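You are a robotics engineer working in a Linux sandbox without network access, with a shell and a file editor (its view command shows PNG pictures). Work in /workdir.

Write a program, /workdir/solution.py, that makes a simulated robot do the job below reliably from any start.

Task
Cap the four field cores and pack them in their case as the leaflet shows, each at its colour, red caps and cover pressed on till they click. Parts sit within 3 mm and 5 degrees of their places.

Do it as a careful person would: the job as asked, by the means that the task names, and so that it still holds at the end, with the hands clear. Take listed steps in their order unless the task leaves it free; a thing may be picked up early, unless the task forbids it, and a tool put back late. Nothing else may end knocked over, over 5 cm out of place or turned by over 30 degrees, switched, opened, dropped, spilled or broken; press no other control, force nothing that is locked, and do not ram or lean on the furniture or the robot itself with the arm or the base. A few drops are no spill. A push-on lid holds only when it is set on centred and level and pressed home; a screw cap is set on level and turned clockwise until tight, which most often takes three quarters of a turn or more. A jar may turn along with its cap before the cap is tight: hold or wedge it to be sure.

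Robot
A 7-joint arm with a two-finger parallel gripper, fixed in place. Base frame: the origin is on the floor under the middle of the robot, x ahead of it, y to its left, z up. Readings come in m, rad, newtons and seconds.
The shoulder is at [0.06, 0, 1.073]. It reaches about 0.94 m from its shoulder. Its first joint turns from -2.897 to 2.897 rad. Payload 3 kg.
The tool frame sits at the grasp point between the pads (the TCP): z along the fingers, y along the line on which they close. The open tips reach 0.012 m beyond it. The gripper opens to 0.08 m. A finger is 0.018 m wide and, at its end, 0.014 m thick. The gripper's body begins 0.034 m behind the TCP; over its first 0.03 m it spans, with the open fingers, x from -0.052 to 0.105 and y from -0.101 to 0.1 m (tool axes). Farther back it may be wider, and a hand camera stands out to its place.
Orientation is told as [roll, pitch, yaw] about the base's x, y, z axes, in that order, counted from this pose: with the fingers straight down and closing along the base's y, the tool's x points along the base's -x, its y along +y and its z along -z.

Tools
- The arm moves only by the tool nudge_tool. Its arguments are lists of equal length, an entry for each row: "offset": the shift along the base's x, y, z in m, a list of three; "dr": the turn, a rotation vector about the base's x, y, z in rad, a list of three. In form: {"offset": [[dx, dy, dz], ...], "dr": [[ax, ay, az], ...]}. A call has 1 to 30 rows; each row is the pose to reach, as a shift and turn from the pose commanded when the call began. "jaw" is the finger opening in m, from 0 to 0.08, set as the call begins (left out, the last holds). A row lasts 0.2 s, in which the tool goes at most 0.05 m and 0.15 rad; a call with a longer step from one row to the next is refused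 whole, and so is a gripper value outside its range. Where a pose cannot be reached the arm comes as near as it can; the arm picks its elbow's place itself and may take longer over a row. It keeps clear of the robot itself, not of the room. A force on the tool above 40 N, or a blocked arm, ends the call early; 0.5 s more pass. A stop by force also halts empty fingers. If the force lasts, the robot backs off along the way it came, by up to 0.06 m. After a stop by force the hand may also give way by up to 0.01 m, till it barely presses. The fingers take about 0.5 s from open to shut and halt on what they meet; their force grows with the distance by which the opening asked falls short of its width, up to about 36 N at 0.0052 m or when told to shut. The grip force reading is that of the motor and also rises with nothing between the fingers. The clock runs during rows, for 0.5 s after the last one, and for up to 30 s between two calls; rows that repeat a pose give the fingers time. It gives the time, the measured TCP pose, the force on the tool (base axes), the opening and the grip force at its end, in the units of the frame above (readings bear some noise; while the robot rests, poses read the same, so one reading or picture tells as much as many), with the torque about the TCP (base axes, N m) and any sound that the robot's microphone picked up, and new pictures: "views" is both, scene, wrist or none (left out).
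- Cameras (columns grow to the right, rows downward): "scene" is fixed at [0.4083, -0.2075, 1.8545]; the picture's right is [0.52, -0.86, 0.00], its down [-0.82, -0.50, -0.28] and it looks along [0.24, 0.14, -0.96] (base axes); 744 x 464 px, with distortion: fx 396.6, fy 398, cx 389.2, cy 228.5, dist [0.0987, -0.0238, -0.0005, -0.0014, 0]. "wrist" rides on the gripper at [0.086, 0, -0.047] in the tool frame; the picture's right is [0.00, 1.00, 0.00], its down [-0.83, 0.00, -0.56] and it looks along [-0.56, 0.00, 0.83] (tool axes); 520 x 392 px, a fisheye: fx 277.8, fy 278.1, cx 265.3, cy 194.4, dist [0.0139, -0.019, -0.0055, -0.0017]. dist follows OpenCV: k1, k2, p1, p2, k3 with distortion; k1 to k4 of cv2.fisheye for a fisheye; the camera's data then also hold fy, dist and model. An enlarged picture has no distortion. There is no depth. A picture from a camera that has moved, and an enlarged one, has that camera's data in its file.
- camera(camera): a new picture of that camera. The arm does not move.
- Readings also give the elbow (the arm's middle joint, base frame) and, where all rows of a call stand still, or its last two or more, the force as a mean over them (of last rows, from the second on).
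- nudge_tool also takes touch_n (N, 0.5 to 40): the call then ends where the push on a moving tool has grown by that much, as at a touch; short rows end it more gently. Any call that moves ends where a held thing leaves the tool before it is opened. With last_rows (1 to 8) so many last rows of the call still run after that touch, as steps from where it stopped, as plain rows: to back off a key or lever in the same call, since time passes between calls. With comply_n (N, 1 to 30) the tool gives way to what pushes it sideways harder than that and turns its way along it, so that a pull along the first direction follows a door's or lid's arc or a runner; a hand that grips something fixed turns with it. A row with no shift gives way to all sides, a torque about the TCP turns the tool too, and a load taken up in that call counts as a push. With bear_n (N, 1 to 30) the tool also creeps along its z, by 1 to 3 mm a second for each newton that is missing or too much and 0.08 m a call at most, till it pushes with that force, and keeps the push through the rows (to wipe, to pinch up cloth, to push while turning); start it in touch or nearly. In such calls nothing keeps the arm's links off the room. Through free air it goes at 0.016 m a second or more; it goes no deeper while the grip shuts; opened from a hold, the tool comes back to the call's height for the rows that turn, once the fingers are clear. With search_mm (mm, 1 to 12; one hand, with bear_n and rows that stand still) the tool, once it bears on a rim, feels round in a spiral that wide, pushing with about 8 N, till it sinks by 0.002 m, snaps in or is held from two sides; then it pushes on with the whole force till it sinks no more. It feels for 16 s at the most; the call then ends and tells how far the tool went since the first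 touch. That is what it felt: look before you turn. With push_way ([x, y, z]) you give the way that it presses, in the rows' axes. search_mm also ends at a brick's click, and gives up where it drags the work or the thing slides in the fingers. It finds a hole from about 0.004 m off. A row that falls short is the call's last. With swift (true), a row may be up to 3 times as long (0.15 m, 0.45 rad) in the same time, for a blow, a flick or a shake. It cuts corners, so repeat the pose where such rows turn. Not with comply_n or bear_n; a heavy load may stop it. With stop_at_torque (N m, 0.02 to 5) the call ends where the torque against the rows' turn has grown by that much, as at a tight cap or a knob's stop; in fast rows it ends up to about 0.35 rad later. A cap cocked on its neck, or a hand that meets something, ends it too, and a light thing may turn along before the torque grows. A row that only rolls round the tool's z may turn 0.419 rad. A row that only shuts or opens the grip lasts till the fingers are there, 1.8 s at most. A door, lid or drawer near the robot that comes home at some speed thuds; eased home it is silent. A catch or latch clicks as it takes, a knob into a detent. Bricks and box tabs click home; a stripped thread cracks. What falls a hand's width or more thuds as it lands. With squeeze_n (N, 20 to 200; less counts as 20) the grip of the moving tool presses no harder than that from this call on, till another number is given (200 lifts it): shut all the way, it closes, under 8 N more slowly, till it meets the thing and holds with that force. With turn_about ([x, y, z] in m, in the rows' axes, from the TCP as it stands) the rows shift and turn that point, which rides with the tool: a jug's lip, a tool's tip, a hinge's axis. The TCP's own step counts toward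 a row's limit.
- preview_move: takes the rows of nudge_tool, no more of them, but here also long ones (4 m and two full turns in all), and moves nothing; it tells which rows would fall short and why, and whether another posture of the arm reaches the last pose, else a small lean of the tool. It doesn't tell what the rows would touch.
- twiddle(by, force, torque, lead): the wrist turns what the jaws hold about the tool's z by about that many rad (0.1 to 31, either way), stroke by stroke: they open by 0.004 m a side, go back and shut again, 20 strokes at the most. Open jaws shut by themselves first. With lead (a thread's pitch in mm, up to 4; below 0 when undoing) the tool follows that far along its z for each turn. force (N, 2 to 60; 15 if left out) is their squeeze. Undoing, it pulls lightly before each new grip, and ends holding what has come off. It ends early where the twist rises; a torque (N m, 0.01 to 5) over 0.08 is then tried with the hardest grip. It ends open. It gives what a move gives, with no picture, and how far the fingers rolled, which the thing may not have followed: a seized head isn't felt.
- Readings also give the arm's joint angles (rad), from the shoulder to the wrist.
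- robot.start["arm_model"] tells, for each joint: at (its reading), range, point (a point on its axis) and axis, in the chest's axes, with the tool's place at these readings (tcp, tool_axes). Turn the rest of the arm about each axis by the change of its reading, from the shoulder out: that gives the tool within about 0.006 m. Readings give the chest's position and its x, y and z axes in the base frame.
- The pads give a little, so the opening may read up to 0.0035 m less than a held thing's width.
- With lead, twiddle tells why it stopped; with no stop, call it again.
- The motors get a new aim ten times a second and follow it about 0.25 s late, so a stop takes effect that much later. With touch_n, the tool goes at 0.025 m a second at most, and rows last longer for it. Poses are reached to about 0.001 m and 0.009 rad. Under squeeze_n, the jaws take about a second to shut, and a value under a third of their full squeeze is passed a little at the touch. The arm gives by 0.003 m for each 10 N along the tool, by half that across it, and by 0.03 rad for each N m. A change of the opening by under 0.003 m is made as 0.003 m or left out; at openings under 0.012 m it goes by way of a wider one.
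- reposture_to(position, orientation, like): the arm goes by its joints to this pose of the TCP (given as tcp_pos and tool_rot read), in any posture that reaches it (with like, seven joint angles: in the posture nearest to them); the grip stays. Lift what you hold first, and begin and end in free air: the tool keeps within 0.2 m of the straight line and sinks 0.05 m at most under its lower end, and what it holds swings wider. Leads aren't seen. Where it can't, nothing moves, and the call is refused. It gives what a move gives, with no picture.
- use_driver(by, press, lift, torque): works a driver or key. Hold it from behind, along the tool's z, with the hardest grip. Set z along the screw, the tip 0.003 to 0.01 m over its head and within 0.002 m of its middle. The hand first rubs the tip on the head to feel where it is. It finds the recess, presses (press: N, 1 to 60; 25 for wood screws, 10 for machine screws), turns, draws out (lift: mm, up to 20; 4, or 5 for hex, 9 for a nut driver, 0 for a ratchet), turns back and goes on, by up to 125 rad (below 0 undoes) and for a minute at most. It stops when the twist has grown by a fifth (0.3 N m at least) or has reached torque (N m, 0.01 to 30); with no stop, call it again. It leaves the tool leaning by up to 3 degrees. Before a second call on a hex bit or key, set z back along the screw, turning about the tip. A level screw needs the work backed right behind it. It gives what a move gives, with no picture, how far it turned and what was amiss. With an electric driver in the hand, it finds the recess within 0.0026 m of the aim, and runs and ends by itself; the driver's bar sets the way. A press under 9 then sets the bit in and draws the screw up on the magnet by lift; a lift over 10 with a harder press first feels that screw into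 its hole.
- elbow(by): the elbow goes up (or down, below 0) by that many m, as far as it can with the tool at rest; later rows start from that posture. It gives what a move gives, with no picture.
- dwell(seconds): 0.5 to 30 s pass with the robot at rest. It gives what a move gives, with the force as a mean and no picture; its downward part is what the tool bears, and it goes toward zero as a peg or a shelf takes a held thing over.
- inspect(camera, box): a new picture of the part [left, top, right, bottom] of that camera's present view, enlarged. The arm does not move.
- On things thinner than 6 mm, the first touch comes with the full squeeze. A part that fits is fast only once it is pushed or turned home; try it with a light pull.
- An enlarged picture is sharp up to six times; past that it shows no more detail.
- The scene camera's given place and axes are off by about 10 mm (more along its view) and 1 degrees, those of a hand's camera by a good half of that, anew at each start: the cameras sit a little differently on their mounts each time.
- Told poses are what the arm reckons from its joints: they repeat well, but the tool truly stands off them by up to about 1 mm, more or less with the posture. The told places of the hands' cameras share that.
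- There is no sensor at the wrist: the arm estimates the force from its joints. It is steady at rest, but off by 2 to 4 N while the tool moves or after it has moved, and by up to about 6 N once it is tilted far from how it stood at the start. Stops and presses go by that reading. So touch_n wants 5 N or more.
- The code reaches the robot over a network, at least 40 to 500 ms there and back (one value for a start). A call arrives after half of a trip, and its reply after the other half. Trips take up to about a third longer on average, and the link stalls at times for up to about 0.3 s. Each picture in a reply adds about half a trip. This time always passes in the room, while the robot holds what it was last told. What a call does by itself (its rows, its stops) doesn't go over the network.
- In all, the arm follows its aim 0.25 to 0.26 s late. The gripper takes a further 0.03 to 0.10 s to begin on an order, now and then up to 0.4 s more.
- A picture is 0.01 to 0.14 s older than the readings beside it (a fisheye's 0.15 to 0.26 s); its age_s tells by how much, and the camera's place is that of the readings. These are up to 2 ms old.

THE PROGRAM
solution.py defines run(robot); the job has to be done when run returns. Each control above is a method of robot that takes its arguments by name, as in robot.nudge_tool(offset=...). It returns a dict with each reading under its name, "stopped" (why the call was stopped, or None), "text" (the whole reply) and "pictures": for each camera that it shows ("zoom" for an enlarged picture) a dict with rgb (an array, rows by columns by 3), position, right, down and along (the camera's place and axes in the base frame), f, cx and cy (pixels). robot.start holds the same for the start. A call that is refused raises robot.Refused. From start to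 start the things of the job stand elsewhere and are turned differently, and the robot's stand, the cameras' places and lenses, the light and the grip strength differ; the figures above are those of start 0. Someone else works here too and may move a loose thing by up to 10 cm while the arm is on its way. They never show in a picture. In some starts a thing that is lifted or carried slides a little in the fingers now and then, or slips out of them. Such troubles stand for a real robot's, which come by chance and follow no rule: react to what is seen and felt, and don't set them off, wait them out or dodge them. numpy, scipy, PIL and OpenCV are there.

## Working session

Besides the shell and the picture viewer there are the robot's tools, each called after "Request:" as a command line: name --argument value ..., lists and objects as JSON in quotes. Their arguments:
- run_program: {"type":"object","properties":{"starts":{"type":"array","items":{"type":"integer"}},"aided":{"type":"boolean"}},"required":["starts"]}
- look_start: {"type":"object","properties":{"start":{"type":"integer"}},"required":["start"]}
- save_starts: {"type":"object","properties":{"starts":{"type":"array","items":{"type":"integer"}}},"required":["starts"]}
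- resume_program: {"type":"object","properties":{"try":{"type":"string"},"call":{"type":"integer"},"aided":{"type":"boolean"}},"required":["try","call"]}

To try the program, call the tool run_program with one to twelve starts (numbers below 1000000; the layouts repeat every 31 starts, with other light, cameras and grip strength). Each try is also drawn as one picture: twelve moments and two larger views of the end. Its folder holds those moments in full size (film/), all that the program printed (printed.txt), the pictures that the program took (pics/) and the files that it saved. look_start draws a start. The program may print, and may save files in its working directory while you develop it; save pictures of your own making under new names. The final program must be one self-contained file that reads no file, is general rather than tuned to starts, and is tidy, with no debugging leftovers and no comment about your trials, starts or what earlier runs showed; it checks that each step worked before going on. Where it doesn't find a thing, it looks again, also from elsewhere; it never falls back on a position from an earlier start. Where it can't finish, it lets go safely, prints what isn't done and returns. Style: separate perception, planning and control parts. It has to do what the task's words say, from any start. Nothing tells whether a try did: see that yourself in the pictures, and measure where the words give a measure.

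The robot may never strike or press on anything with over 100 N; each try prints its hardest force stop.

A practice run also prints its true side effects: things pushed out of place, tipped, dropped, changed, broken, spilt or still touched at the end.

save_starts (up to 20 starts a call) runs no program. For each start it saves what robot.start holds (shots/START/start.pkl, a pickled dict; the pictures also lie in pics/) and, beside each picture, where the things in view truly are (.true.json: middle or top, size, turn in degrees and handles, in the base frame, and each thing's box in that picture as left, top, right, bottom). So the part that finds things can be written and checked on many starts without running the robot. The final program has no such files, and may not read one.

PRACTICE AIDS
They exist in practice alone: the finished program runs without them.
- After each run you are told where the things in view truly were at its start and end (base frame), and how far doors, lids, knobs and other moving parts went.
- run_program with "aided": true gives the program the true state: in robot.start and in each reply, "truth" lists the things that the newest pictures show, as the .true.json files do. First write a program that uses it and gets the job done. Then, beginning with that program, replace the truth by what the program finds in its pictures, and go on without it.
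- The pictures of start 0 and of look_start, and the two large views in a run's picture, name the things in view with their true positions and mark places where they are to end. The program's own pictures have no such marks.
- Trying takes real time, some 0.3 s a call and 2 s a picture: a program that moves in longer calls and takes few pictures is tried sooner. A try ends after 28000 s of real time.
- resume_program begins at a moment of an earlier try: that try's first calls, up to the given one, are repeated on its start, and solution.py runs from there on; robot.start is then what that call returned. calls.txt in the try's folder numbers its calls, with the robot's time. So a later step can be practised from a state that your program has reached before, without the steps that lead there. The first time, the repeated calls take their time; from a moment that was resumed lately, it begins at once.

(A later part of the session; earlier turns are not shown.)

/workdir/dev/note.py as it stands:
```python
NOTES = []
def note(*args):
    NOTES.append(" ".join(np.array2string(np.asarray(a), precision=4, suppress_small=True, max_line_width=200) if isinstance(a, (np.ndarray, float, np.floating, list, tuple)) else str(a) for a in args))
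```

```bash
cd /workdir && ls && wc -l src/*.py && cat build.sh && cat dev/tail_drop.py && cat src/p_job.py
```

```text
build.sh
debug.py
dev
final.py
mont.py
pics
runs
shots
sol.py
solution.py
src
start0
stats.py
t1.py
   250 src/a_head.py
   362 src/b_view.py
    93 src/c_case.py
   381 src/d_parts.py
    78 src/e_fallen.py
    65 src/g_stance.py
   336 src/h_plan.py
    84 src/m_arm.py
   473 src/p_job.py
  2122 total
#!/bin/bash
cd /workdir
cat src/[a-y]_*.py | grep -v '#D$' | sed -e :a -e '/^\n*$/{$d;N;ba' -e '}' > final.py
cat src/[a-y]_*.py dev/note.py > sol.py
cat sol.py dev/tail.py > debug.py

CHANCE = {FOOT: 0.3, CORE: 0.3, CAP: 0.3, COVER: 0.0}
NM = {FOOT: 'foot cap', CORE: 'field core', CAP: 'top cap', COVER: 'case cover'}
_travel, _seat, _recover = Packer.travel, Packer.seat, Packer.recover
S = dict(rng=None, on=False, done=set())
def seat_(self, well):
    if S['rng'] is None: S['rng'] = np.random.default_rng(int(self.arm.robot.start['pictures']['wrist']['rgb'].sum()))
    S['on'] = (self.kind, well) not in S['done'] and S['rng'].random() < CHANCE[self.kind]
    S['done'].add((self.kind, well))
    return _seat(self, well)
def travel_(self, goal):
    if not S['on']: return _travel(self, goal)
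    S['on'] = False; arm = self.arm
    C = [arm.aim] + plan_route(self.scene, arm.aim, goal, self.kind, self.held)
    W = [(i, p + t * (q - p), unit((q - p)[:3])) for i, (p, q) in enumerate(zip(C, C[1:])) for t in np.linspace(0, 1, 2 + int(np.linalg.norm((q - p)[:3]) / 0.005))]
    near = [w for w in W if self.scene.fixed_bodies()[0].distance(np.array([*w[1][:2], self.scene.table + 0.01])) < (0.05 if self.kind is COVER else 0.025)]
    i, at, d = near[S['rng'].integers(len(near))]
    for c in C[1:i + 1]: arm.go(c, step=0.035)
    arm.go(at, step=0.035)
    note('DROP', self.kind.name, at[:3]); S['at'] = np.round(self.scene.case.into(at[:3]) * 1000).astype(int)
    arm.send([shifted(arm.aim, d * (1, 1, 0) * 0.012)] * 3, jaw=0.08)
    self.check_grip()
def recover_(self, well):
    kind = self.fallen.kind; p = self.fallen.pose.p; n = len(self.arm.robot.log)
    try: _recover(self, well)
    finally:
        T = [t for t in self.arm.robot.log[min(n, len(self.arm.robot.log) - 1)]['truth'] or [] if t['name'] == NM[kind] and not any(np.linalg.norm(self.scene.case.out(q.pose.p) - t['centre']) < 0.005 and q.well != well for q in self.scene.seated)]
        t = min(T, key=lambda t: np.linalg.norm(np.array(t['centre']) - p)) if T else None
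        print('  ', kind.name, S.pop('at', ''), '->', t and (np.round(self.scene.case.into(np.array(t['centre'])) * 1000).astype(int).tolist(), t['tilt']), 'held' if self.kind else '')
Packer.travel, Packer.seat, Packer.recover = travel_, seat_, recover_
# ======================================================================================
# The job
# ======================================================================================

NEAR_WINDOW, WIDE_WINDOW = (115, 90, 415, 390), (100, 35, 430, 365)
HOVER = 0.022       # height of a part over its rim while it is measured
SHORTFALL = {FOOT: 0.002, CORE: 0.002, CAP: 0.0027, COVER: 0.004}    # more means it is on its rim
ATTEMPTS = 12


class Packer:
    """Joins perception, planning and control into the steps of the leaflet."""

    def __init__(self, robot):
        self.arm = Arm(robot)
        self.scene = None
        self.kind = None        # the sort of the part in the hand
        self.held = None        # and its pose in the tool frame
        self.direct = False     # whether it can go to its seat as it is held
        self.rest = None        # how it is to be set down, if it had fallen
        self.snaps = 0          # clicks that had been heard when it was taken
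        self.fallen = None      # a part that is astray, as it was last known
        self.surveys = 0
        self.attempts = ATTEMPTS
        self.doubts = []
        self.unread = []

    # Getting to know the table

    def search_case(self):
        arm = self.arm
        arm.rise(max(1.12 - arm.stance[2], 0))
        for stance in search_stances(arm.stance):
            arm.go(stance)
            case = find_case(arm.look())
            if case:
                arm.go(survey_stances(case, 0)[1])
                view = arm.look()
                case = find_case(view)
            if case:
                return case, view
        raise Stuck("the case is nowhere to be seen")

    def set_up(self):
        """Find the case, learn how the camera sits on the hand, and find the parts."""
        arm = self.arm
        for _ in range(3):
            case, first = self.search_case()
            views = [first]
            for stance in (*survey_stances(case, 0)[::2], *calibration_stances(case)):
                arm.go(stance)
                views.append(arm.look())
            try:
                fit = calibrate(views, case)
                break
            except Setback as setback:
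                print(f"Looking again: {setback}.")
        else:
            raise Stuck("the case could not be measured")
        note("calibrated", fit.pose.p, fit.pose.yaw, fit.mount, fit.support) #D
        arm.mount = fit.mount
        self.scene = Scene(fit.pose, *read_case(views, fit.pose))
        for view in views:
            self.scene.update(view)

    def held_bodies(self):
        return bodies_of(self.kind, self.arm.hand @ self.held) if self.kind else []

    def observe(self, stance, but=None):
        self.travel(stance)
        view = self.arm.look()
        view.clear = view.without(self.held_bodies())
        self.scene.update(view, but)
        return view

    def find_case_again(self):
        scene = self.scene
        for turn_number in range(3):
            view = self.observe(survey_stances(scene.case, turn_number)[1])
            case = find_case(view, [scene.case.p[2]], scene.stacks)
            if case:
                scene.case, scene.case_lost = Pose.level([*case.p[:2], scene.case.p[2]], case.yaw), False
                scene.update(view)
                return
        raise Setback("the case is not to be seen")

    def survey(self):
        self.surveys += 1
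        for stance in survey_stances(self.scene.case, self.surveys):
            self.observe(stance)

    # Moving

    def holds(self):
        return abs(self.arm.width - 2 * self.kind.radius) < 0.0045

    def check_grip(self):
        if self.kind and not self.holds():
            self.fallen, self.kind = Part(self.kind, self.arm.hand @ self.held), None
            self.arm.set_jaw(JAW_OPEN)
            raise Setback(f"a {self.fallen.kind.name} slipped out of the fingers")

    def travel(self, goal):
        arm = self.arm
        for corner in plan_route(self.scene, arm.aim, goal, self.kind, self.held):
            if (abs(corner - arm.aim) > arm.ASTRAY).any():
                arrived = arm.go(corner, step=0.035 if self.kind else 0.045)
                self.check_grip()
                if not arrived:
                    raise Setback("the hand was stopped on its way")

    # Taking a part

    def choose(self, kind, well):
        """The part for a place: the nearest cap, or the core of the well's colour, once its
        label has been found."""
        scene = self.scene
        for look in range(8):
            parts = sorted((part for part in scene.of_kind(kind) if part.misses < 2),
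                           key=lambda part: range_of(part.pose.p))
            if kind is CORE:
                parts = [part for band in (scene.tags[well], None) for part in parts
                         if part.side.band(scene.grey) == band]
            if not parts:
                self.survey()
                continue
            if kind is not CORE:
                return parts[0]
            side = parts[0].side
            note("label", parts[0].pose.p, side.band(scene.grey), side.likeliest_label(), side.label_grain) #D
            if side.label_grain < 0.0015 + 0.0003 * look and side.band(scene.grey) is not None:
                return parts[0]
            self.observe(plan_side_view(scene, parts[0].pose.p, side.likeliest_label() + 1.3 * max(look - 3, 0)))
        self.fallen = Part(kind, scene.case)
        raise Setback(f"no fitting {kind.name} is to be seen")

    def grasp_for(self, part, seat):
        if part.kind is CORE:
            part.pose = Pose.level(part.pose.p, part.side.likeliest_label() + np.pi / 2)
        return plan_grasp(self.scene, part, seat, self.arm.stance[5])

    def approach(self, part, seat):
        """Come over a part, look at it once more, and give the grasp."""
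        kind = part.kind
        height = 0.085 if kind is COVER else 2 * kind.half - kind.grip + 0.065
        self.observe(within_reach(shifted(self.grasp_for(part, seat).stance, height * Z), 0.003))
        if part.misses or part not in self.scene.loose:
            part.misses = 2
            raise Setback(f"a {kind.name} is not where it was")
        grasp = self.grasp_for(part, seat)
        if grasp.room < -0.002:
            raise Setback(f"there is no room to take a {kind.name}")
        over = shifted(grasp.stance, height * Z)
        if np.linalg.norm(over - self.arm.stance) > 0.02:
            self.travel(over)
        return grasp

    def make_room(self, part):
        """If a loose thing keeps the hand from a part, set that thing aside."""
        if self.grasp_for(part, None).room < TIGHT:
            other, keep_out = find_blocker(self.scene, part, self.arm.stance[5])
            if other:
                self.take(other, self.approach(other, None))
                self.park(keep_out)

    def take(self, part, grasp):
        arm, kind = self.arm, part.kind
        arm.go(shifted(grasp.stance, 0.032 * Z), jaw=opening(kind, 0.008 if grasp.direct else 0.011))
        view = arm.look(NEAR_WINDOW)
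        pose = measure_loose(view, part, view.hiders(self.scene.bodies(part), part.pose.p))
        if pose is None:
            self.scene.loose.remove(part)
            arm.rise(0.04, jaw=JAW_OPEN)
            raise Setback(f"a {kind.name} has moved")
        goal, part.pose = shifted(grasp.stance, pose.p - part.pose.p), pose
        if not arm.feel_toward(goal, 0.004, 7) and arm.stance[2] > goal[2] + 0.003:
            arm.rise(0.06, jaw=JAW_OPEN)
            raise Setback(f"the fingers met something over a {kind.name}")
        self.close_on(kind, pose)
        self.direct = grasp.direct
        self.scene.loose.remove(part)

    def close_on(self, kind, pose):
        arm = self.arm
        arm.set_jaw(0, squeeze_n=kind.squeeze)
        self.kind, self.held, self.rest = kind, arm.hand.inverse() @ pose, None
        self.snaps = arm.snaps
        note("took", self.held.p, arm.width) #D
        self.held.p[1] = 0
        if not self.holds():
            self.let_go()
            raise Setback(f"the fingers missed a {kind.name}")

    def let_go(self):
        self.arm.ease_off()
        self.arm.set_jaw(opening(self.kind, 0.004))
        self.kind = None
        self.arm.rise(0.035)
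        self.arm.rise(0.03, jaw=JAW_OPEN)
        self.snaps = self.arm.snaps

    def set_down(self, height):
        """Lower the held part by feel, at most by this height, and let it go."""
        arm, kind = self.arm, self.kind
        arm.feel_toward(shifted(arm.aim, -height * Z), 0.002, 5)
        self.check_grip()
        pose = arm.hand @ self.held
        self.let_go()
        if self.rest:
            self.fallen = Part(kind, pose)
        else:
            self.scene.stand(kind, pose)

    def park(self, keep_out=()):
        """Set the held part down on a free spot."""
        stance = plan_parking(self.scene, self.kind, self.held, self.arm.stance, self.rest, keep_out)
        height = 0.09 if self.scene.case_lost else 0.014
        self.travel(shifted(stance, height * Z))
        self.set_down(height + 0.002)

    def grip_seated(self, part, askew=0.0):
        """Take hold of a part that is in the case."""
        arm, kind, pose = self.arm, part.kind, self.scene.case @ part.pose
        stance = stance_at_seat(self.scene, kind, pose, askew)
        self.travel(shifted(stance, 0.06 * Z))
        arm.go(shifted(stance, 0.03 * Z), jaw=opening(kind, 0.007))
        arm.feel_toward(shifted(stance, (kind is FOOT) * 0.003 * Z), 0.003, 7)
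        self.close_on(kind, pose)

    # Recovering a fallen part

    def look_round(self, kind, point, bearings, height):
        """Pictures of a spot from several sides, with the known parts of one sort masked."""
        scene, views = self.scene, []
        for bearing in bearings:
            with contextlib.suppress(Setback):
                views.append(self.observe(plan_side_view(scene, point, bearing, height), but=kind))
        known = [part.pose for part in scene.of_kind(kind) if not part.misses]
        known += [scene.case @ part.pose for part in scene.seated if part.kind is kind]
        for view in views:
            view.clear = view.without([body for pose in known for body in bodies_of(kind, pose)])
        return views

    def locate(self, kind, pose):
        """The pose of a part that fell from a pose, or None. The search widens; what it finds
        far off is looked at again from near by."""
        scene = self.scene
        for distance in (0.05, 0.12, 0.05, 0.25, 0.05):
            point = np.array([*pose.p[:2], scene.table + kind.half])
            self.surveys += 1
            views = self.look_round(kind, point, self.surveys + np.array([0, 2.1, 4.2]), 0.13 + distance)
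            found = find_fallen(views, kind, pose, distance, scene) if len(views) > 1 else None
            if found and distance == 0.05 and np.linalg.norm((found.p - point)[:2]) < 0.1:
                return found if kind is COVER else self.which_way_up(kind, found, views)
            pose = found or pose
        return None

    def which_way_up(self, kind, pose, views):
        lean = np.arctan2(pose.axes[1, 2], pose.axes[0, 2])
        for askew in (0, np.pi, 0.6, -0.6):
            if abs(sum(upright_votes(views, kind, pose))) < 1:
                views += self.look_round(kind, pose.p, [lean + askew], 0.15)
        return turned_over(pose) if sum(upright_votes(views, kind, pose)) < 0 else pose

    def recover(self, well):
        """Find the fallen part. Unless it stands on the table or fell home, pick it up."""
        arm, scene, kind = self.arm, self.scene, self.fallen.kind
        pose = self.locate(kind, self.fallen.pose)
        self.fallen = None
        if pose is None:
            return
        part, off = Part(kind, pose), scene.case.into(pose.p) - home_of(kind, well)
        if pose.tilt < 0.09 and pose.p[2] < scene.table + kind.half + 0.003:
            scene.stand(kind, pose)
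        elif pose.tilt < 0.09 and np.linalg.norm(off) < PLAY and (kind is FOOT or arm.snaps > self.snaps):
            scene.seated.append(Part(kind, Pose.level(home_of(kind, well), 0.0), well=well))
        else:
            self.fallen = part
            self.pick_up(part, plan_pickup(scene, part))

    def pick_up(self, part, grasp):
        """Take a fallen part, coming in along the fingers."""
        arm, kind = self.arm, part.kind
        self.scene.loose.append(part)
        try:
            self.travel(backed_off(grasp.stance))
        finally:
            self.scene.loose.remove(part)
        arm.set_jaw(opening(kind, 0.008))
        if not arm.feel_toward(grasp.stance, 0.004, 7) and np.linalg.norm((arm.stance - grasp.stance)[:3]) > 0.004:
            arm.go(backed_off(grasp.stance), step=0.02)
            raise Setback(f"the fingers met something beside a {kind.name}")
        self.close_on(kind, part.pose)
        self.direct, self.rest, self.fallen = grasp.direct, grasp.rest, None

    # Seating a part

    def align(self, well, yaw):
        """Measure the held part and the case in one picture till the part hangs just over its
        seat. Gives the seat."""
        arm, scene, kind = self.arm, self.scene, self.kind
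        for _ in range(5):
            view = arm.look(NEAR_WINDOW)
            pose = measure_held(view, kind, arm.hand @ self.held, arm.hand)
            if pose is None or pose.tilt > 0.3:
                raise Setback(f"a {kind.name} sits badly in the fingers")
            self.held = arm.hand.inverse() @ pose
            seat = scene.sight_seat(view, kind, well, yaw, self.held_bodies())
            if seat is None:
                scene.case_lost = True
                raise Setback("the case is not where it was")
            over = shifted(stance_for(self.held, seat, arm.stance[5]), (kind.rim - kind.seat + HOVER) * Z)
            change = over - arm.stance
            note("align", change) #D
            if np.linalg.norm(change[:3]) < 0.004 and np.linalg.norm(change[3:]) < 0.05:
                return seat
            arm.go(over, step=0.015)
            self.check_grip()
        raise Setback(f"a {kind.name} does not keep still in the fingers")

    def insert(self, seat, searching):
        """Lower the held part into its seat. False if it stays on the rim."""
        arm, kind = self.arm, self.kind
        home = stance_for(self.held, seat, arm.stance[5])
        arm.go(shifted(home, (kind.rim - kind.seat + 0.005) * Z), step=0.01)
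        self.check_grip()
        lowest = max(home[2] - 0.001, self.scene.case.p[2] + FINGER_TIP + 0.001)
        arm.feel_toward(shifted(home, (lowest - home[2]) * Z), 0.0015, 12)
        note("touch", (arm.stance - home), arm.force) #D
        self.check_grip()
        if searching and arm.stance[2] > lowest + SHORTFALL[kind]:
            arm.bear(10, 5, search_mm=3)
            note("search", (arm.stance - home), arm.force) #D
            self.check_grip()
        return arm.stance[2] < lowest + SHORTFALL[kind]

    def press(self):
        """Press the held part till it has clicked."""
        arm = self.arm
        for force in (24, 29):
            arm.bear(force, 8)
            note("press", arm.stance, arm.force, arm.snaps - self.snaps) #D
            arm.ease_off()
            if arm.snaps > self.snaps:
                return True
        return False

    def sits_well(self, part):
        """Look at a part that has just been seated, if need be from two more sides."""
        arm, scene = self.arm, self.scene
        for askew in (0, 0.8, -1.6):
            if askew:
                self.travel(within_reach(arm.aim + askew * np.eye(6)[5]))
            view = arm.look(WIDE_WINDOW)
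            if scene.sight_seated(view, part, scene.follow_case(view) or scene.case):
                return True
        return False

    def seat(self, well):
        arm, scene, kind = self.arm, self.scene, self.kind
        self.direct = False
        stance = plan_seating(scene, kind, self.held, scene.seat(kind, well))
        yaw = (hand_pose(stance) @ self.held).yaw - scene.case.yaw
        over = shifted(stance, (kind.rim - kind.seat + HOVER) * Z)
        self.travel(shifted(over, (kind is COVER) * (CAP.rim + 0.015 - HOVER) * Z))
        for attempt in range(4):
            if self.insert(self.align(well, yaw), attempt > 1) and (not kind.snaps or self.press()):
                break
            arm.rise(over[2] - arm.stance[2], step=0.01)
            self.check_grip()
        else:
            raise Setback(f"a {kind.name} does not go home")
        self.let_go()
        part = Part(kind, Pose.level(home_of(kind, well), yaw), well=well)
        scene.seated.append(part)
        if not self.sits_well(part):
            if kind.snaps:
                self.doubts.append(f"a {kind.name} clicked but does not show in its place")
                return
            scene.seated.remove(part)
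            self.grip_seated(part)
            self.direct = True
            raise Setback(f"a {kind.name} does not sit well")

    # The steps of the job

    def install(self, kind, well):
        """Fetch a part and put it in its place."""
        while not self.scene.at(kind, well):
            if self.kind and not self.direct:
                self.park()
            if self.scene.case_lost:
                self.find_case_again()
            if self.fallen:
                self.spend_attempt(f"a {self.fallen.kind.name} is astray")
                self.recover(well)
                continue
            if not self.kind:
                part = self.choose(kind, well)
                self.make_room(part)
                self.take(part, self.approach(part, self.scene.seat(kind, well)))
            if self.direct:
                self.seat(well)
            else:
                self.spend_attempt(f"a {kind.name} has to be taken anew")

    def face_labels(self):
        """Turn each core whose label does not face the front, by its red cap if that is on."""
        scene = self.scene
        errors = scene.label_errors([self.observe(stance) for stance in label_stances(scene.case)])
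        self.unread = [well for well, error in errors.items() if error is None]
        wrong = {well: error for well, error in errors.items() if abs(error or 0) > LABEL_PLAY}
        for well, angle in wrong.items():
            self.grip_seated(scene.at(CAP, well) or scene.at(CORE, well), angle / 2)
            self.arm.go(self.arm.aim - angle * np.eye(6)[5])
            self.let_go()
        if wrong:
            raise Setback("a label did not face the front")

    def measure_case(self):
        """Measure the case with the hand turned as it will be when it brings the cover."""
        scene = self.scene
        self.travel(shifted(stance_at_seat(scene, COVER, scene.seat(COVER, None)), 0.06 * Z))
        if not scene.follow_case(self.arm.look()):
            self.find_case_again()
            raise Setback("the case is not where it was")

    def spend_attempt(self, reason):
        note("SETBACK", reason) #D
        self.attempts -= 1
        if not self.attempts:
            raise Stuck(reason)

    def persist(self, step, *arguments):
        """Do a step, again and again if it meets with setbacks."""
        self.attempts = ATTEMPTS
        while True:
            try:
                return step(*arguments)
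            except Setback as setback:
                self.spend_attempt(setback)
                print(f"Trying again: {setback}.")

    def steps(self):
        """The steps of the job, each with its name."""
        def row(kind):
            return [(f"{kind.name} {well + 1}", self.install, kind, well) for well in (3, 2, 1, 0)]

        return [*row(FOOT), *row(CORE), ("label check", self.face_labels),
                *row(CAP), ("last label check", self.face_labels),
                ("case check", self.measure_case), ("cover", self.install, COVER, None)]

    def withdraw(self):
        """Let go safely of whatever is held, and take the hand clear."""
        for release in (self.park, lambda: self.set_down(self.arm.stance[2] - self.scene.table)):
            if self.kind:
                with contextlib.suppress(Setback):
                    release()
        self.arm.rise(max(1.0 - self.arm.stance[2], 0))


def run(robot):
    packer = Packer(robot)
    steps = packer.steps()
    try:
        packer.set_up()
        while steps:
            packer.persist(*steps[0][1:])
            steps.pop(0)
        print("The case is packed.", *[f"But {doubt}." for doubt in packer.doubts])
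    except (Stuck, robot.Refused) as reason:
        print(f"Stopped: {reason}. Not done: {', '.join(step[0] for step in steps)}.")
    packer.withdraw()
```

```bash
cd /workdir && cat src/a_head.py src/m_arm.py src/g_stance.py
```

```text
"""Cap four field cores and pack them in their case.

The leaflet's order is kept: foot caps into the wells, each core into the foot cap at its
colour (label to the front), red caps pressed on, the cover pressed on.

Parts of this file: measures, perception, planning, control, and the job that joins them.
Lengths are in metres, angles in radians, forces in newtons.
"""
import contextlib
import functools
import itertools
from dataclasses import dataclass, field

import cv2
import numpy as np
from scipy.ndimage import maximum_filter
from scipy.optimize import least_squares, linear_sum_assignment
from scipy.signal import fftconvolve

# ======================================================================================
# Measures
# ======================================================================================

# The case. Its frame: origin in the middle of the deck, x along the row, y to the back.
DECK_HEIGHT = 0.024
DECK_HALF = (0.157, 0.043)
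BASE_X, BASE_Y, BASE_TOP = 0.1672, (-0.0654, 0.0535), -0.0078
WELLS = (np.arange(4) - 1.5) * 0.076
WELL_MOUTH, WELL_BORE, WELL_CHAMFER, WELL_DEPTH = 0.031, 0.03025, 0.0012, 0.008
TAG_HALF, TAG_Y = 0.0241, (-0.0641, -0.0509)

# The cover. Its frame: origin in the middle of the handle's bar, x along the bar.
BAR_HALF = (0.054, 0.008, 0.007)
LEG_HALF, LEG_X = (0.007, 0.008, 0.008), 0.047
HANDLE_BEVEL = 0.002
SHELL_HALF, SHELL_HEIGHT = (0.162, 0.048), 0.063
BAR_HEIGHT = 0.086

# The leaflet. Its frame: origin in the middle of its lower edge, y to the back.
LEAFLET_HALF_WIDTH, LEAFLET_TOP = 0.21, np.array([0, 0.135, 0.265])


@dataclass(frozen=True)
class Kind:
    """A sort of part. A round part's frame lies in its middle, z along its axis."""
    name: str
    radius: float       # half the width between the pads
    half: float         # from its frame down to its underside
    seat: float         # height of its underside over the deck, once in place
    rim: float          # height over the deck of the rim that it has to pass
    grip: float         # height of the TCP over its underside
    squeeze: float
    bevel: float = 0.0  # by how much its lower edge is cut back
    snaps: bool = False


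FOOT = Kind("foot cap", 0.0294, 0.008, -0.008, 0.0, 0.0185, 24, 0.0003)
CORE = Kind("core", 0.0265, 0.025, -0.005, 0.009, 0.038, 36, 0.0006)
CAP = Kind("red cap", 0.0294, 0.0063, 0.0358, 0.045, 0.0145, 30, 0.0002, True)
COVER = Kind("cover", 0.008, BAR_HEIGHT, -0.008, 0.0, BAR_HEIGHT - 0.002, 36, snaps=True)
BELOW = {CORE: FOOT, CAP: CORE}
FOOT_BORE, FOOT_RIM = 0.0276, 0.0078
CORE_BORE, BAND_TOP, TEXT_HALF_ANGLE = 0.0251, 0.018, 0.53
# The F on a label: the bearings round it, and its strokes as (from, to, low, high).
LETTER_BEARINGS = (-0.614, 0.016)
LETTER_STROKES = ((-0.494, -0.374, -0.0095, 0.008), (-0.494, -0.064, 0.005, 0.008),
                  (-0.494, -0.074, -0.0025, 0.0005))
# The cores' bands against the grey of the deck, as logs of red, green and blue less their mean.
# A label has the colour of the white band.
BANDS = np.array([[0.7, 0.4, -1.1], [-0.1, 0.36, -0.26], [-0.4, -0.06, 0.46], [0.16, 0.04, -0.2]])
YELLOW, GREEN, BLUE, WHITE = range(4)
BEARINGS = np.radians(np.arange(0, 360, 2))
PLAY, LABEL_PLAY = 0.003, 0.06     # how far a seated part may be off, and a core turned

# The robot. Hand boxes are (lowest corner, highest corner) in the tool frame.
SHOULDER = np.array([0.06, 0.0, 1.073])
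ARM_SPAN, WRIST_DROP, WRIST_OFFSET = 0.7194, 0.207, 0.088
ROLL_RANGE = (-1.9, 3.45)
JAW_OPEN, FINGER_TIP = 0.08, 0.012
CAMERA_AT, CAMERA_ALONG = np.array([0.086, 0, -0.047]), np.array([-0.56, 0, 0.83])
HAND_BOXES = (((-0.022, -0.103, -0.06), (0.022, 0.103, -0.034)),
              ((-0.032, -0.103, -0.16), (0.032, 0.103, -0.06)),
              ((-0.052, -0.02, -0.09), (-0.02, 0.02, -0.038)),
              ((0.02, -0.018, -0.1), (0.108, 0.018, -0.04)),
              ((-0.06, -0.06, -0.3), (0.06, 0.06, -0.11)))
DOWN = np.diag([-1.0, 1.0, -1.0])
X, Y, Z = np.eye(3)


def finger_boxes(jaw):
    """The boxes that hold the two fingers at an opening."""
    steps = ((0.0, 0.014, -0.008, FINGER_TIP), (0.004, 0.02, -0.018, -0.008),
             (0.006, 0.027, -0.034, -0.018))
    return [((-0.0095, min(s * (jaw / 2 + a), s * (jaw / 2 + b)), z0),
             (0.0095, max(s * (jaw / 2 + a), s * (jaw / 2 + b)), z1))
            for s in (-1, 1) for a, b, z0, z1 in steps]


class Setback(Exception):
    """A step did not work; it may work at another try."""


class Stuck(Exception):
    """The job cannot go on."""


# ======================================================================================
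# Geometry
# ======================================================================================

def unit(v):
    return v / (np.linalg.norm(v, axis=-1, keepdims=True) + 1e-12)


def wrap(angle):
    return (angle + np.pi) % (2 * np.pi) - np.pi


def heading(angle):
    return np.stack([np.cos(angle), np.sin(angle), np.zeros_like(angle, float)], -1)


def circle(count):
    return heading(np.linspace(0, 2 * np.pi, count, endpoint=False))


def turn(vector):
    """The rotation matrices of rotation vectors."""
    vector = np.asarray(vector, float)
    angle = np.linalg.norm(vector, axis=-1)[..., None, None]
    k = np.cross(np.eye(3), unit(vector)[..., None, :])
    return np.eye(3) + np.sin(angle) * k + (1 - np.cos(angle)) * k @ k


def turn_vector(matrix):
    return cv2.Rodrigues(np.ascontiguousarray(matrix))[0].ravel()


def swing(a, b):
    """The rotation vector of the shortest turn from direction a to direction b."""
    axis = np.cross(a, b)
    if np.linalg.norm(axis) < 1e-9:
        return np.zeros(3) if a @ b > 0 else np.pi * unit(np.cross(a, X if abs(a[0]) < 0.9 else Y))
    return unit(axis) * np.arctan2(np.linalg.norm(axis), a @ b)


def grid(*axes):
    return np.stack(np.meshgrid(*axes, indexing="ij"), -1).reshape(-1, len(axes))


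def spread(limit, step):
    """Values from -limit to limit, zero among them."""
    n = int(round(limit / step))
    return np.arange(-n, n + 1) * step


@dataclass
class Pose:
    """A place and axes (as columns); both may hold a stack of poses."""
    p: np.ndarray
    axes: np.ndarray = field(default_factory=lambda: np.eye(3))

    @staticmethod
    def level(p, yaw):
        return Pose(np.asarray(p, float), turn(np.multiply.outer(yaw, Z)))

    def __matmul__(self, other):
        return Pose(self.p + (self.axes @ other.p[..., None])[..., 0], self.axes @ other.axes)

    def __getitem__(self, i):
        return Pose(self.p[i], self.axes[i])

    def inverse(self):
        return Pose(-self.p @ self.axes, self.axes.T)

    def out(self, points):
        """Points of this frame, told in the outer frame."""
        points = np.asarray(points, float)
        origin = self.p[..., None, :] if self.p.ndim > 1 else self.p
        return points @ np.swapaxes(self.axes, -1, -2) + origin

    def into(self, points):
        return (points - self.p) @ self.axes

    def moved(self, step):
        """This pose shifted and turned along its own axes by (x, y, z, rx, ry, rz)."""
        return self @ Pose(step[..., :3], turn(step[..., 3:]))

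    @property
    def yaw(self):
        return np.arctan2(self.axes[1, 0], self.axes[0, 0])

    @property
    def tilt(self):
        return np.arccos(np.clip(self.axes[2, 2], -1, 1))


def box_points(low, high, step):
    """Points on the faces of a box."""
    points = grid(*[np.linspace(a, b, int(np.ceil((b - a) / step)) + 1) for a, b in zip(low, high)])
    return points[(np.isclose(points, low) | np.isclose(points, high)).any(1)]


@dataclass
class Body:
    """A box, or a cylinder along its z, given by its half sizes."""
    pose: Pose
    half: tuple
    round: bool = False
    clear: bool = False     # whether the camera sees through it

    def distance(self, points):
        q = abs(self.pose.into(points))
        if self.round:
            q = np.stack([np.hypot(q[..., 0], q[..., 1]), q[..., 2]], -1) - self.half[1:]
        else:
            q = q - self.half
        return np.linalg.norm(np.maximum(q, 0), axis=-1) + np.minimum(q.max(-1), 0)

    def skin(self, step=0.02):
        """Points on its surface."""
        if not self.round:
            return self.pose.out(box_points(np.negative(self.half), self.half, step))
        ring = self.half[0] * circle(24)
        return self.pose.out(np.concatenate([ring + z * self.half[2] * Z for z in (-1, 0, 1)]))

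    def may_hide(self, point, eye):
        """False if a plane parts this body from both the point and the eye."""
        distance = self.distance(point)
        away = unit(self.distance(point + 1e-4 * np.eye(3)) - distance)
        return distance + away @ (eye - point) < 0.03


def box(pose, low, high, clear=False):
    return Body(pose @ Pose(np.add(low, high) / 2), tuple(np.subtract(high, low) / 2), clear=clear)


def home_of(kind, well):
    """A part's place in the case's frame."""
    return np.array([0 if kind is COVER else WELLS[well], 0, kind.seat + kind.half])


def bodies_of(kind, pose):
    if kind is not COVER:
        return [Body(pose, (kind.radius, kind.radius, kind.half), True)]
    roof = SHELL_HEIGHT - BAR_HEIGHT
    return [box(pose, (-SHELL_HALF[0], -SHELL_HALF[1], -BAR_HEIGHT), (*SHELL_HALF, roof), clear=True),
            box(pose, (-BAR_HALF[0], -BAR_HALF[1], roof), BAR_HALF)]


# ======================================================================================
# Control
# ======================================================================================

class Arm:
    """Moves the hand, takes its pictures and keeps its last readings. Rows count from the
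    commanded stance, the aim, which is steadier than the measured one."""
    ASTRAY = np.array([0.0015] * 3 + [0.012] * 3)
    GIVE = 0.00035      # by how much the arm yields to each newton along the tool

    def __init__(self, robot):
        self.robot = robot
        self.mount = np.zeros(6)
        self.snaps = 0
        self.take_readings(robot.start, 0.0)
        self.aim = self.stance

    def take_readings(self, reply, near_yaw):
        roll, pitch, yaw = reply["tool_rot"]
        self.hand = Pose(np.array(reply["tcp_pos"], float),
                         turn(yaw * Z) @ turn(pitch * Y) @ turn(roll * X) @ DOWN)
        self.stance = stance_of(self.hand, near_yaw)
        self.width = reply["width"]
        self.force = np.array(reply.get("mean force") or reply["wrist_force"], float)
        self.listen(reply)

    def listen(self, reply):
        self.snaps += any(word in str(reply.get("heard")) for word in ("snap", "click"))

    def send(self, stances, **options):
        """One call through these stances. True if it ran to its end."""
        hands, start = hand_pose(np.asarray(stances)), hand_pose(self.aim)
        reply = self.robot.nudge_tool(
            offset=(hands.p - start.p).tolist(),
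            dr=[turn_vector(axes @ start.axes.T).tolist() for axes in hands.axes], **options)
        self.take_readings(reply, (self.aim[5] + stances[-1][5]) / 2)
        miss = self.stance - stances[-1]
        self.aim = stances[-1] + miss * np.where(abs(miss) > self.ASTRAY, 1, 0.15)
        return not reply["stopped"]

    def go(self, goal, step=0.045, **options):
        """Go straight to a stance, easing in and out. True unless something stopped the hand."""
        change = goal - self.aim
        rows = int(np.ceil(1.5 * max(np.linalg.norm(change[:3]) / step,
                                     (abs(change[5]) + np.hypot(*change[3:5])) / 0.14, 0.1)))
        t = np.minimum(np.arange(1, rows + 2) / rows, 1)
        way = self.aim + (t * t * (3 - 2 * t))[:, None] * change
        size = 30 if abs(change[5]) < 2.7 else 20
        return all(self.send(part, **options) for part in np.array_split(way, -(-len(way) // size)))

    def rise(self, height, step=0.025, **options):
        return self.go(shifted(self.aim, height * Z), step, **options)

    def feel_toward(self, goal, step, force):
        """Go slowly to a stance. True if the hand got there without a touch."""
        rows = int(np.ceil(np.linalg.norm((goal - self.aim)[:3]) / step)) + 1
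        way = np.linspace(self.aim, goal, rows + 1)[1:]
        return all(self.send(part, touch_n=force) for part in np.array_split(way, -(-rows // 30)))

    def set_jaw(self, jaw, **options):
        self.send([self.aim] * 4, jaw=float(jaw), **options)

    def bear(self, force, rows, **options):
        """Press straight down with a force."""
        self.send([self.aim] * rows, bear_n=force, push_way=[0, 0, -1], **options)

    def ease_off(self):
        """Rise till the hand barely presses."""
        if self.force[2] > 4:
            self.rise(self.GIVE * self.force[2])

    def look(self, window=None):
        """A picture from the hand camera, whole or a window enlarged, with the hand masked."""
        if window is None:
            reply = self.robot.camera(camera="wrist")
        else:
            reply = self.robot.inspect(camera="wrist", box=list(window))
        self.listen(reply)
        view = View(reply["pictures"]["wrist" if window is None else "zoom"], self.mount)
        view.clear = view.without([box(self.hand, np.subtract(low, 0.001), np.add(high, 0.001))
                                   for low, high in (*finger_boxes(self.width), HAND_BOXES[0])])
        return view


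# ======================================================================================
# Planning: stances of the hand
# A stance is (x, y, z, lean about x, lean about y, yaw). Its yaw is not wrapped, so that
# the straight way between two stances never passes the end of the last joint.
# ======================================================================================

def make_stance(p, yaw, pitch=0.0):
    """A stance; with a pitch above zero the fingers point toward the camera's side."""
    p, yaw, pitch = np.asarray(p, float), np.asarray(yaw, float), np.asarray(pitch, float)
    columns = np.broadcast_arrays(p[..., 0], p[..., 1], p[..., 2],
                                  -pitch * np.sin(yaw), pitch * np.cos(yaw), yaw)
    return np.stack(columns, -1)


def shifted(stance, shift):
    return stance + np.concatenate([shift, np.zeros_like(shift)], -1)


def hand_pose(stance):
    lean = stance[..., 3:] * (1, 1, 0)
    return Pose(stance[..., :3], turn(lean) @ turn(stance[..., 5:] * Z) @ DOWN)


def stance_of(hand, near_yaw):
    lean = swing(-Z, hand.axes[:, 2])
    yaw = Pose(hand.p, turn(-lean) @ hand.axes @ DOWN).yaw
    return np.array([*hand.p, *lean[:2], near_yaw + wrap(yaw - near_yaw)])


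def bearing_of(p):
    return np.arctan2(p[..., 1] - SHOULDER[1], p[..., 0] - SHOULDER[0])


def range_of(p):
    return np.hypot(p[..., 0] - SHOULDER[0], p[..., 1] - SHOULDER[1])


def slack(stance):
    """How much farther the arm could stretch at a stance; far below zero past the last joint."""
    hand = hand_pose(stance)
    along = hand.axes[..., 2]
    to_flange = hand.p - WRIST_DROP * along - SHOULDER
    axial = (to_flange * along).sum(-1)
    across = np.sqrt(np.maximum((to_flange ** 2).sum(-1) - axial ** 2, 0))
    roll = stance[..., 5] - bearing_of(hand.p)
    usable = (roll >= ROLL_RANGE[0]) & (roll <= ROLL_RANGE[1]) & (range_of(hand.p) > 0.27)
    return np.where(usable, ARM_SPAN - np.hypot(axial, across - WRIST_OFFSET), -1.0)


def wrist_height(stance):
    """The height of the arm's wrist, which lies beside the hand's axis."""
    hand = hand_pose(stance)
    along = hand.axes[..., 2]
    flange = hand.p - WRIST_DROP * along
    inward = -heading(bearing_of(flange))
    beside = unit(inward - along * (inward * along).sum(-1, keepdims=True))
    return (flange + WRIST_OFFSET * beside)[..., 2]


def viewing_stance(target, yaw, distance, pitch=0.0):
    """The stance from which the hand camera looks straight at a point."""
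    axes = hand_pose(make_stance(np.zeros(3), yaw, pitch)).axes
    return make_stance(target - axes @ (CAMERA_AT + distance * CAMERA_ALONG), yaw, pitch)
```

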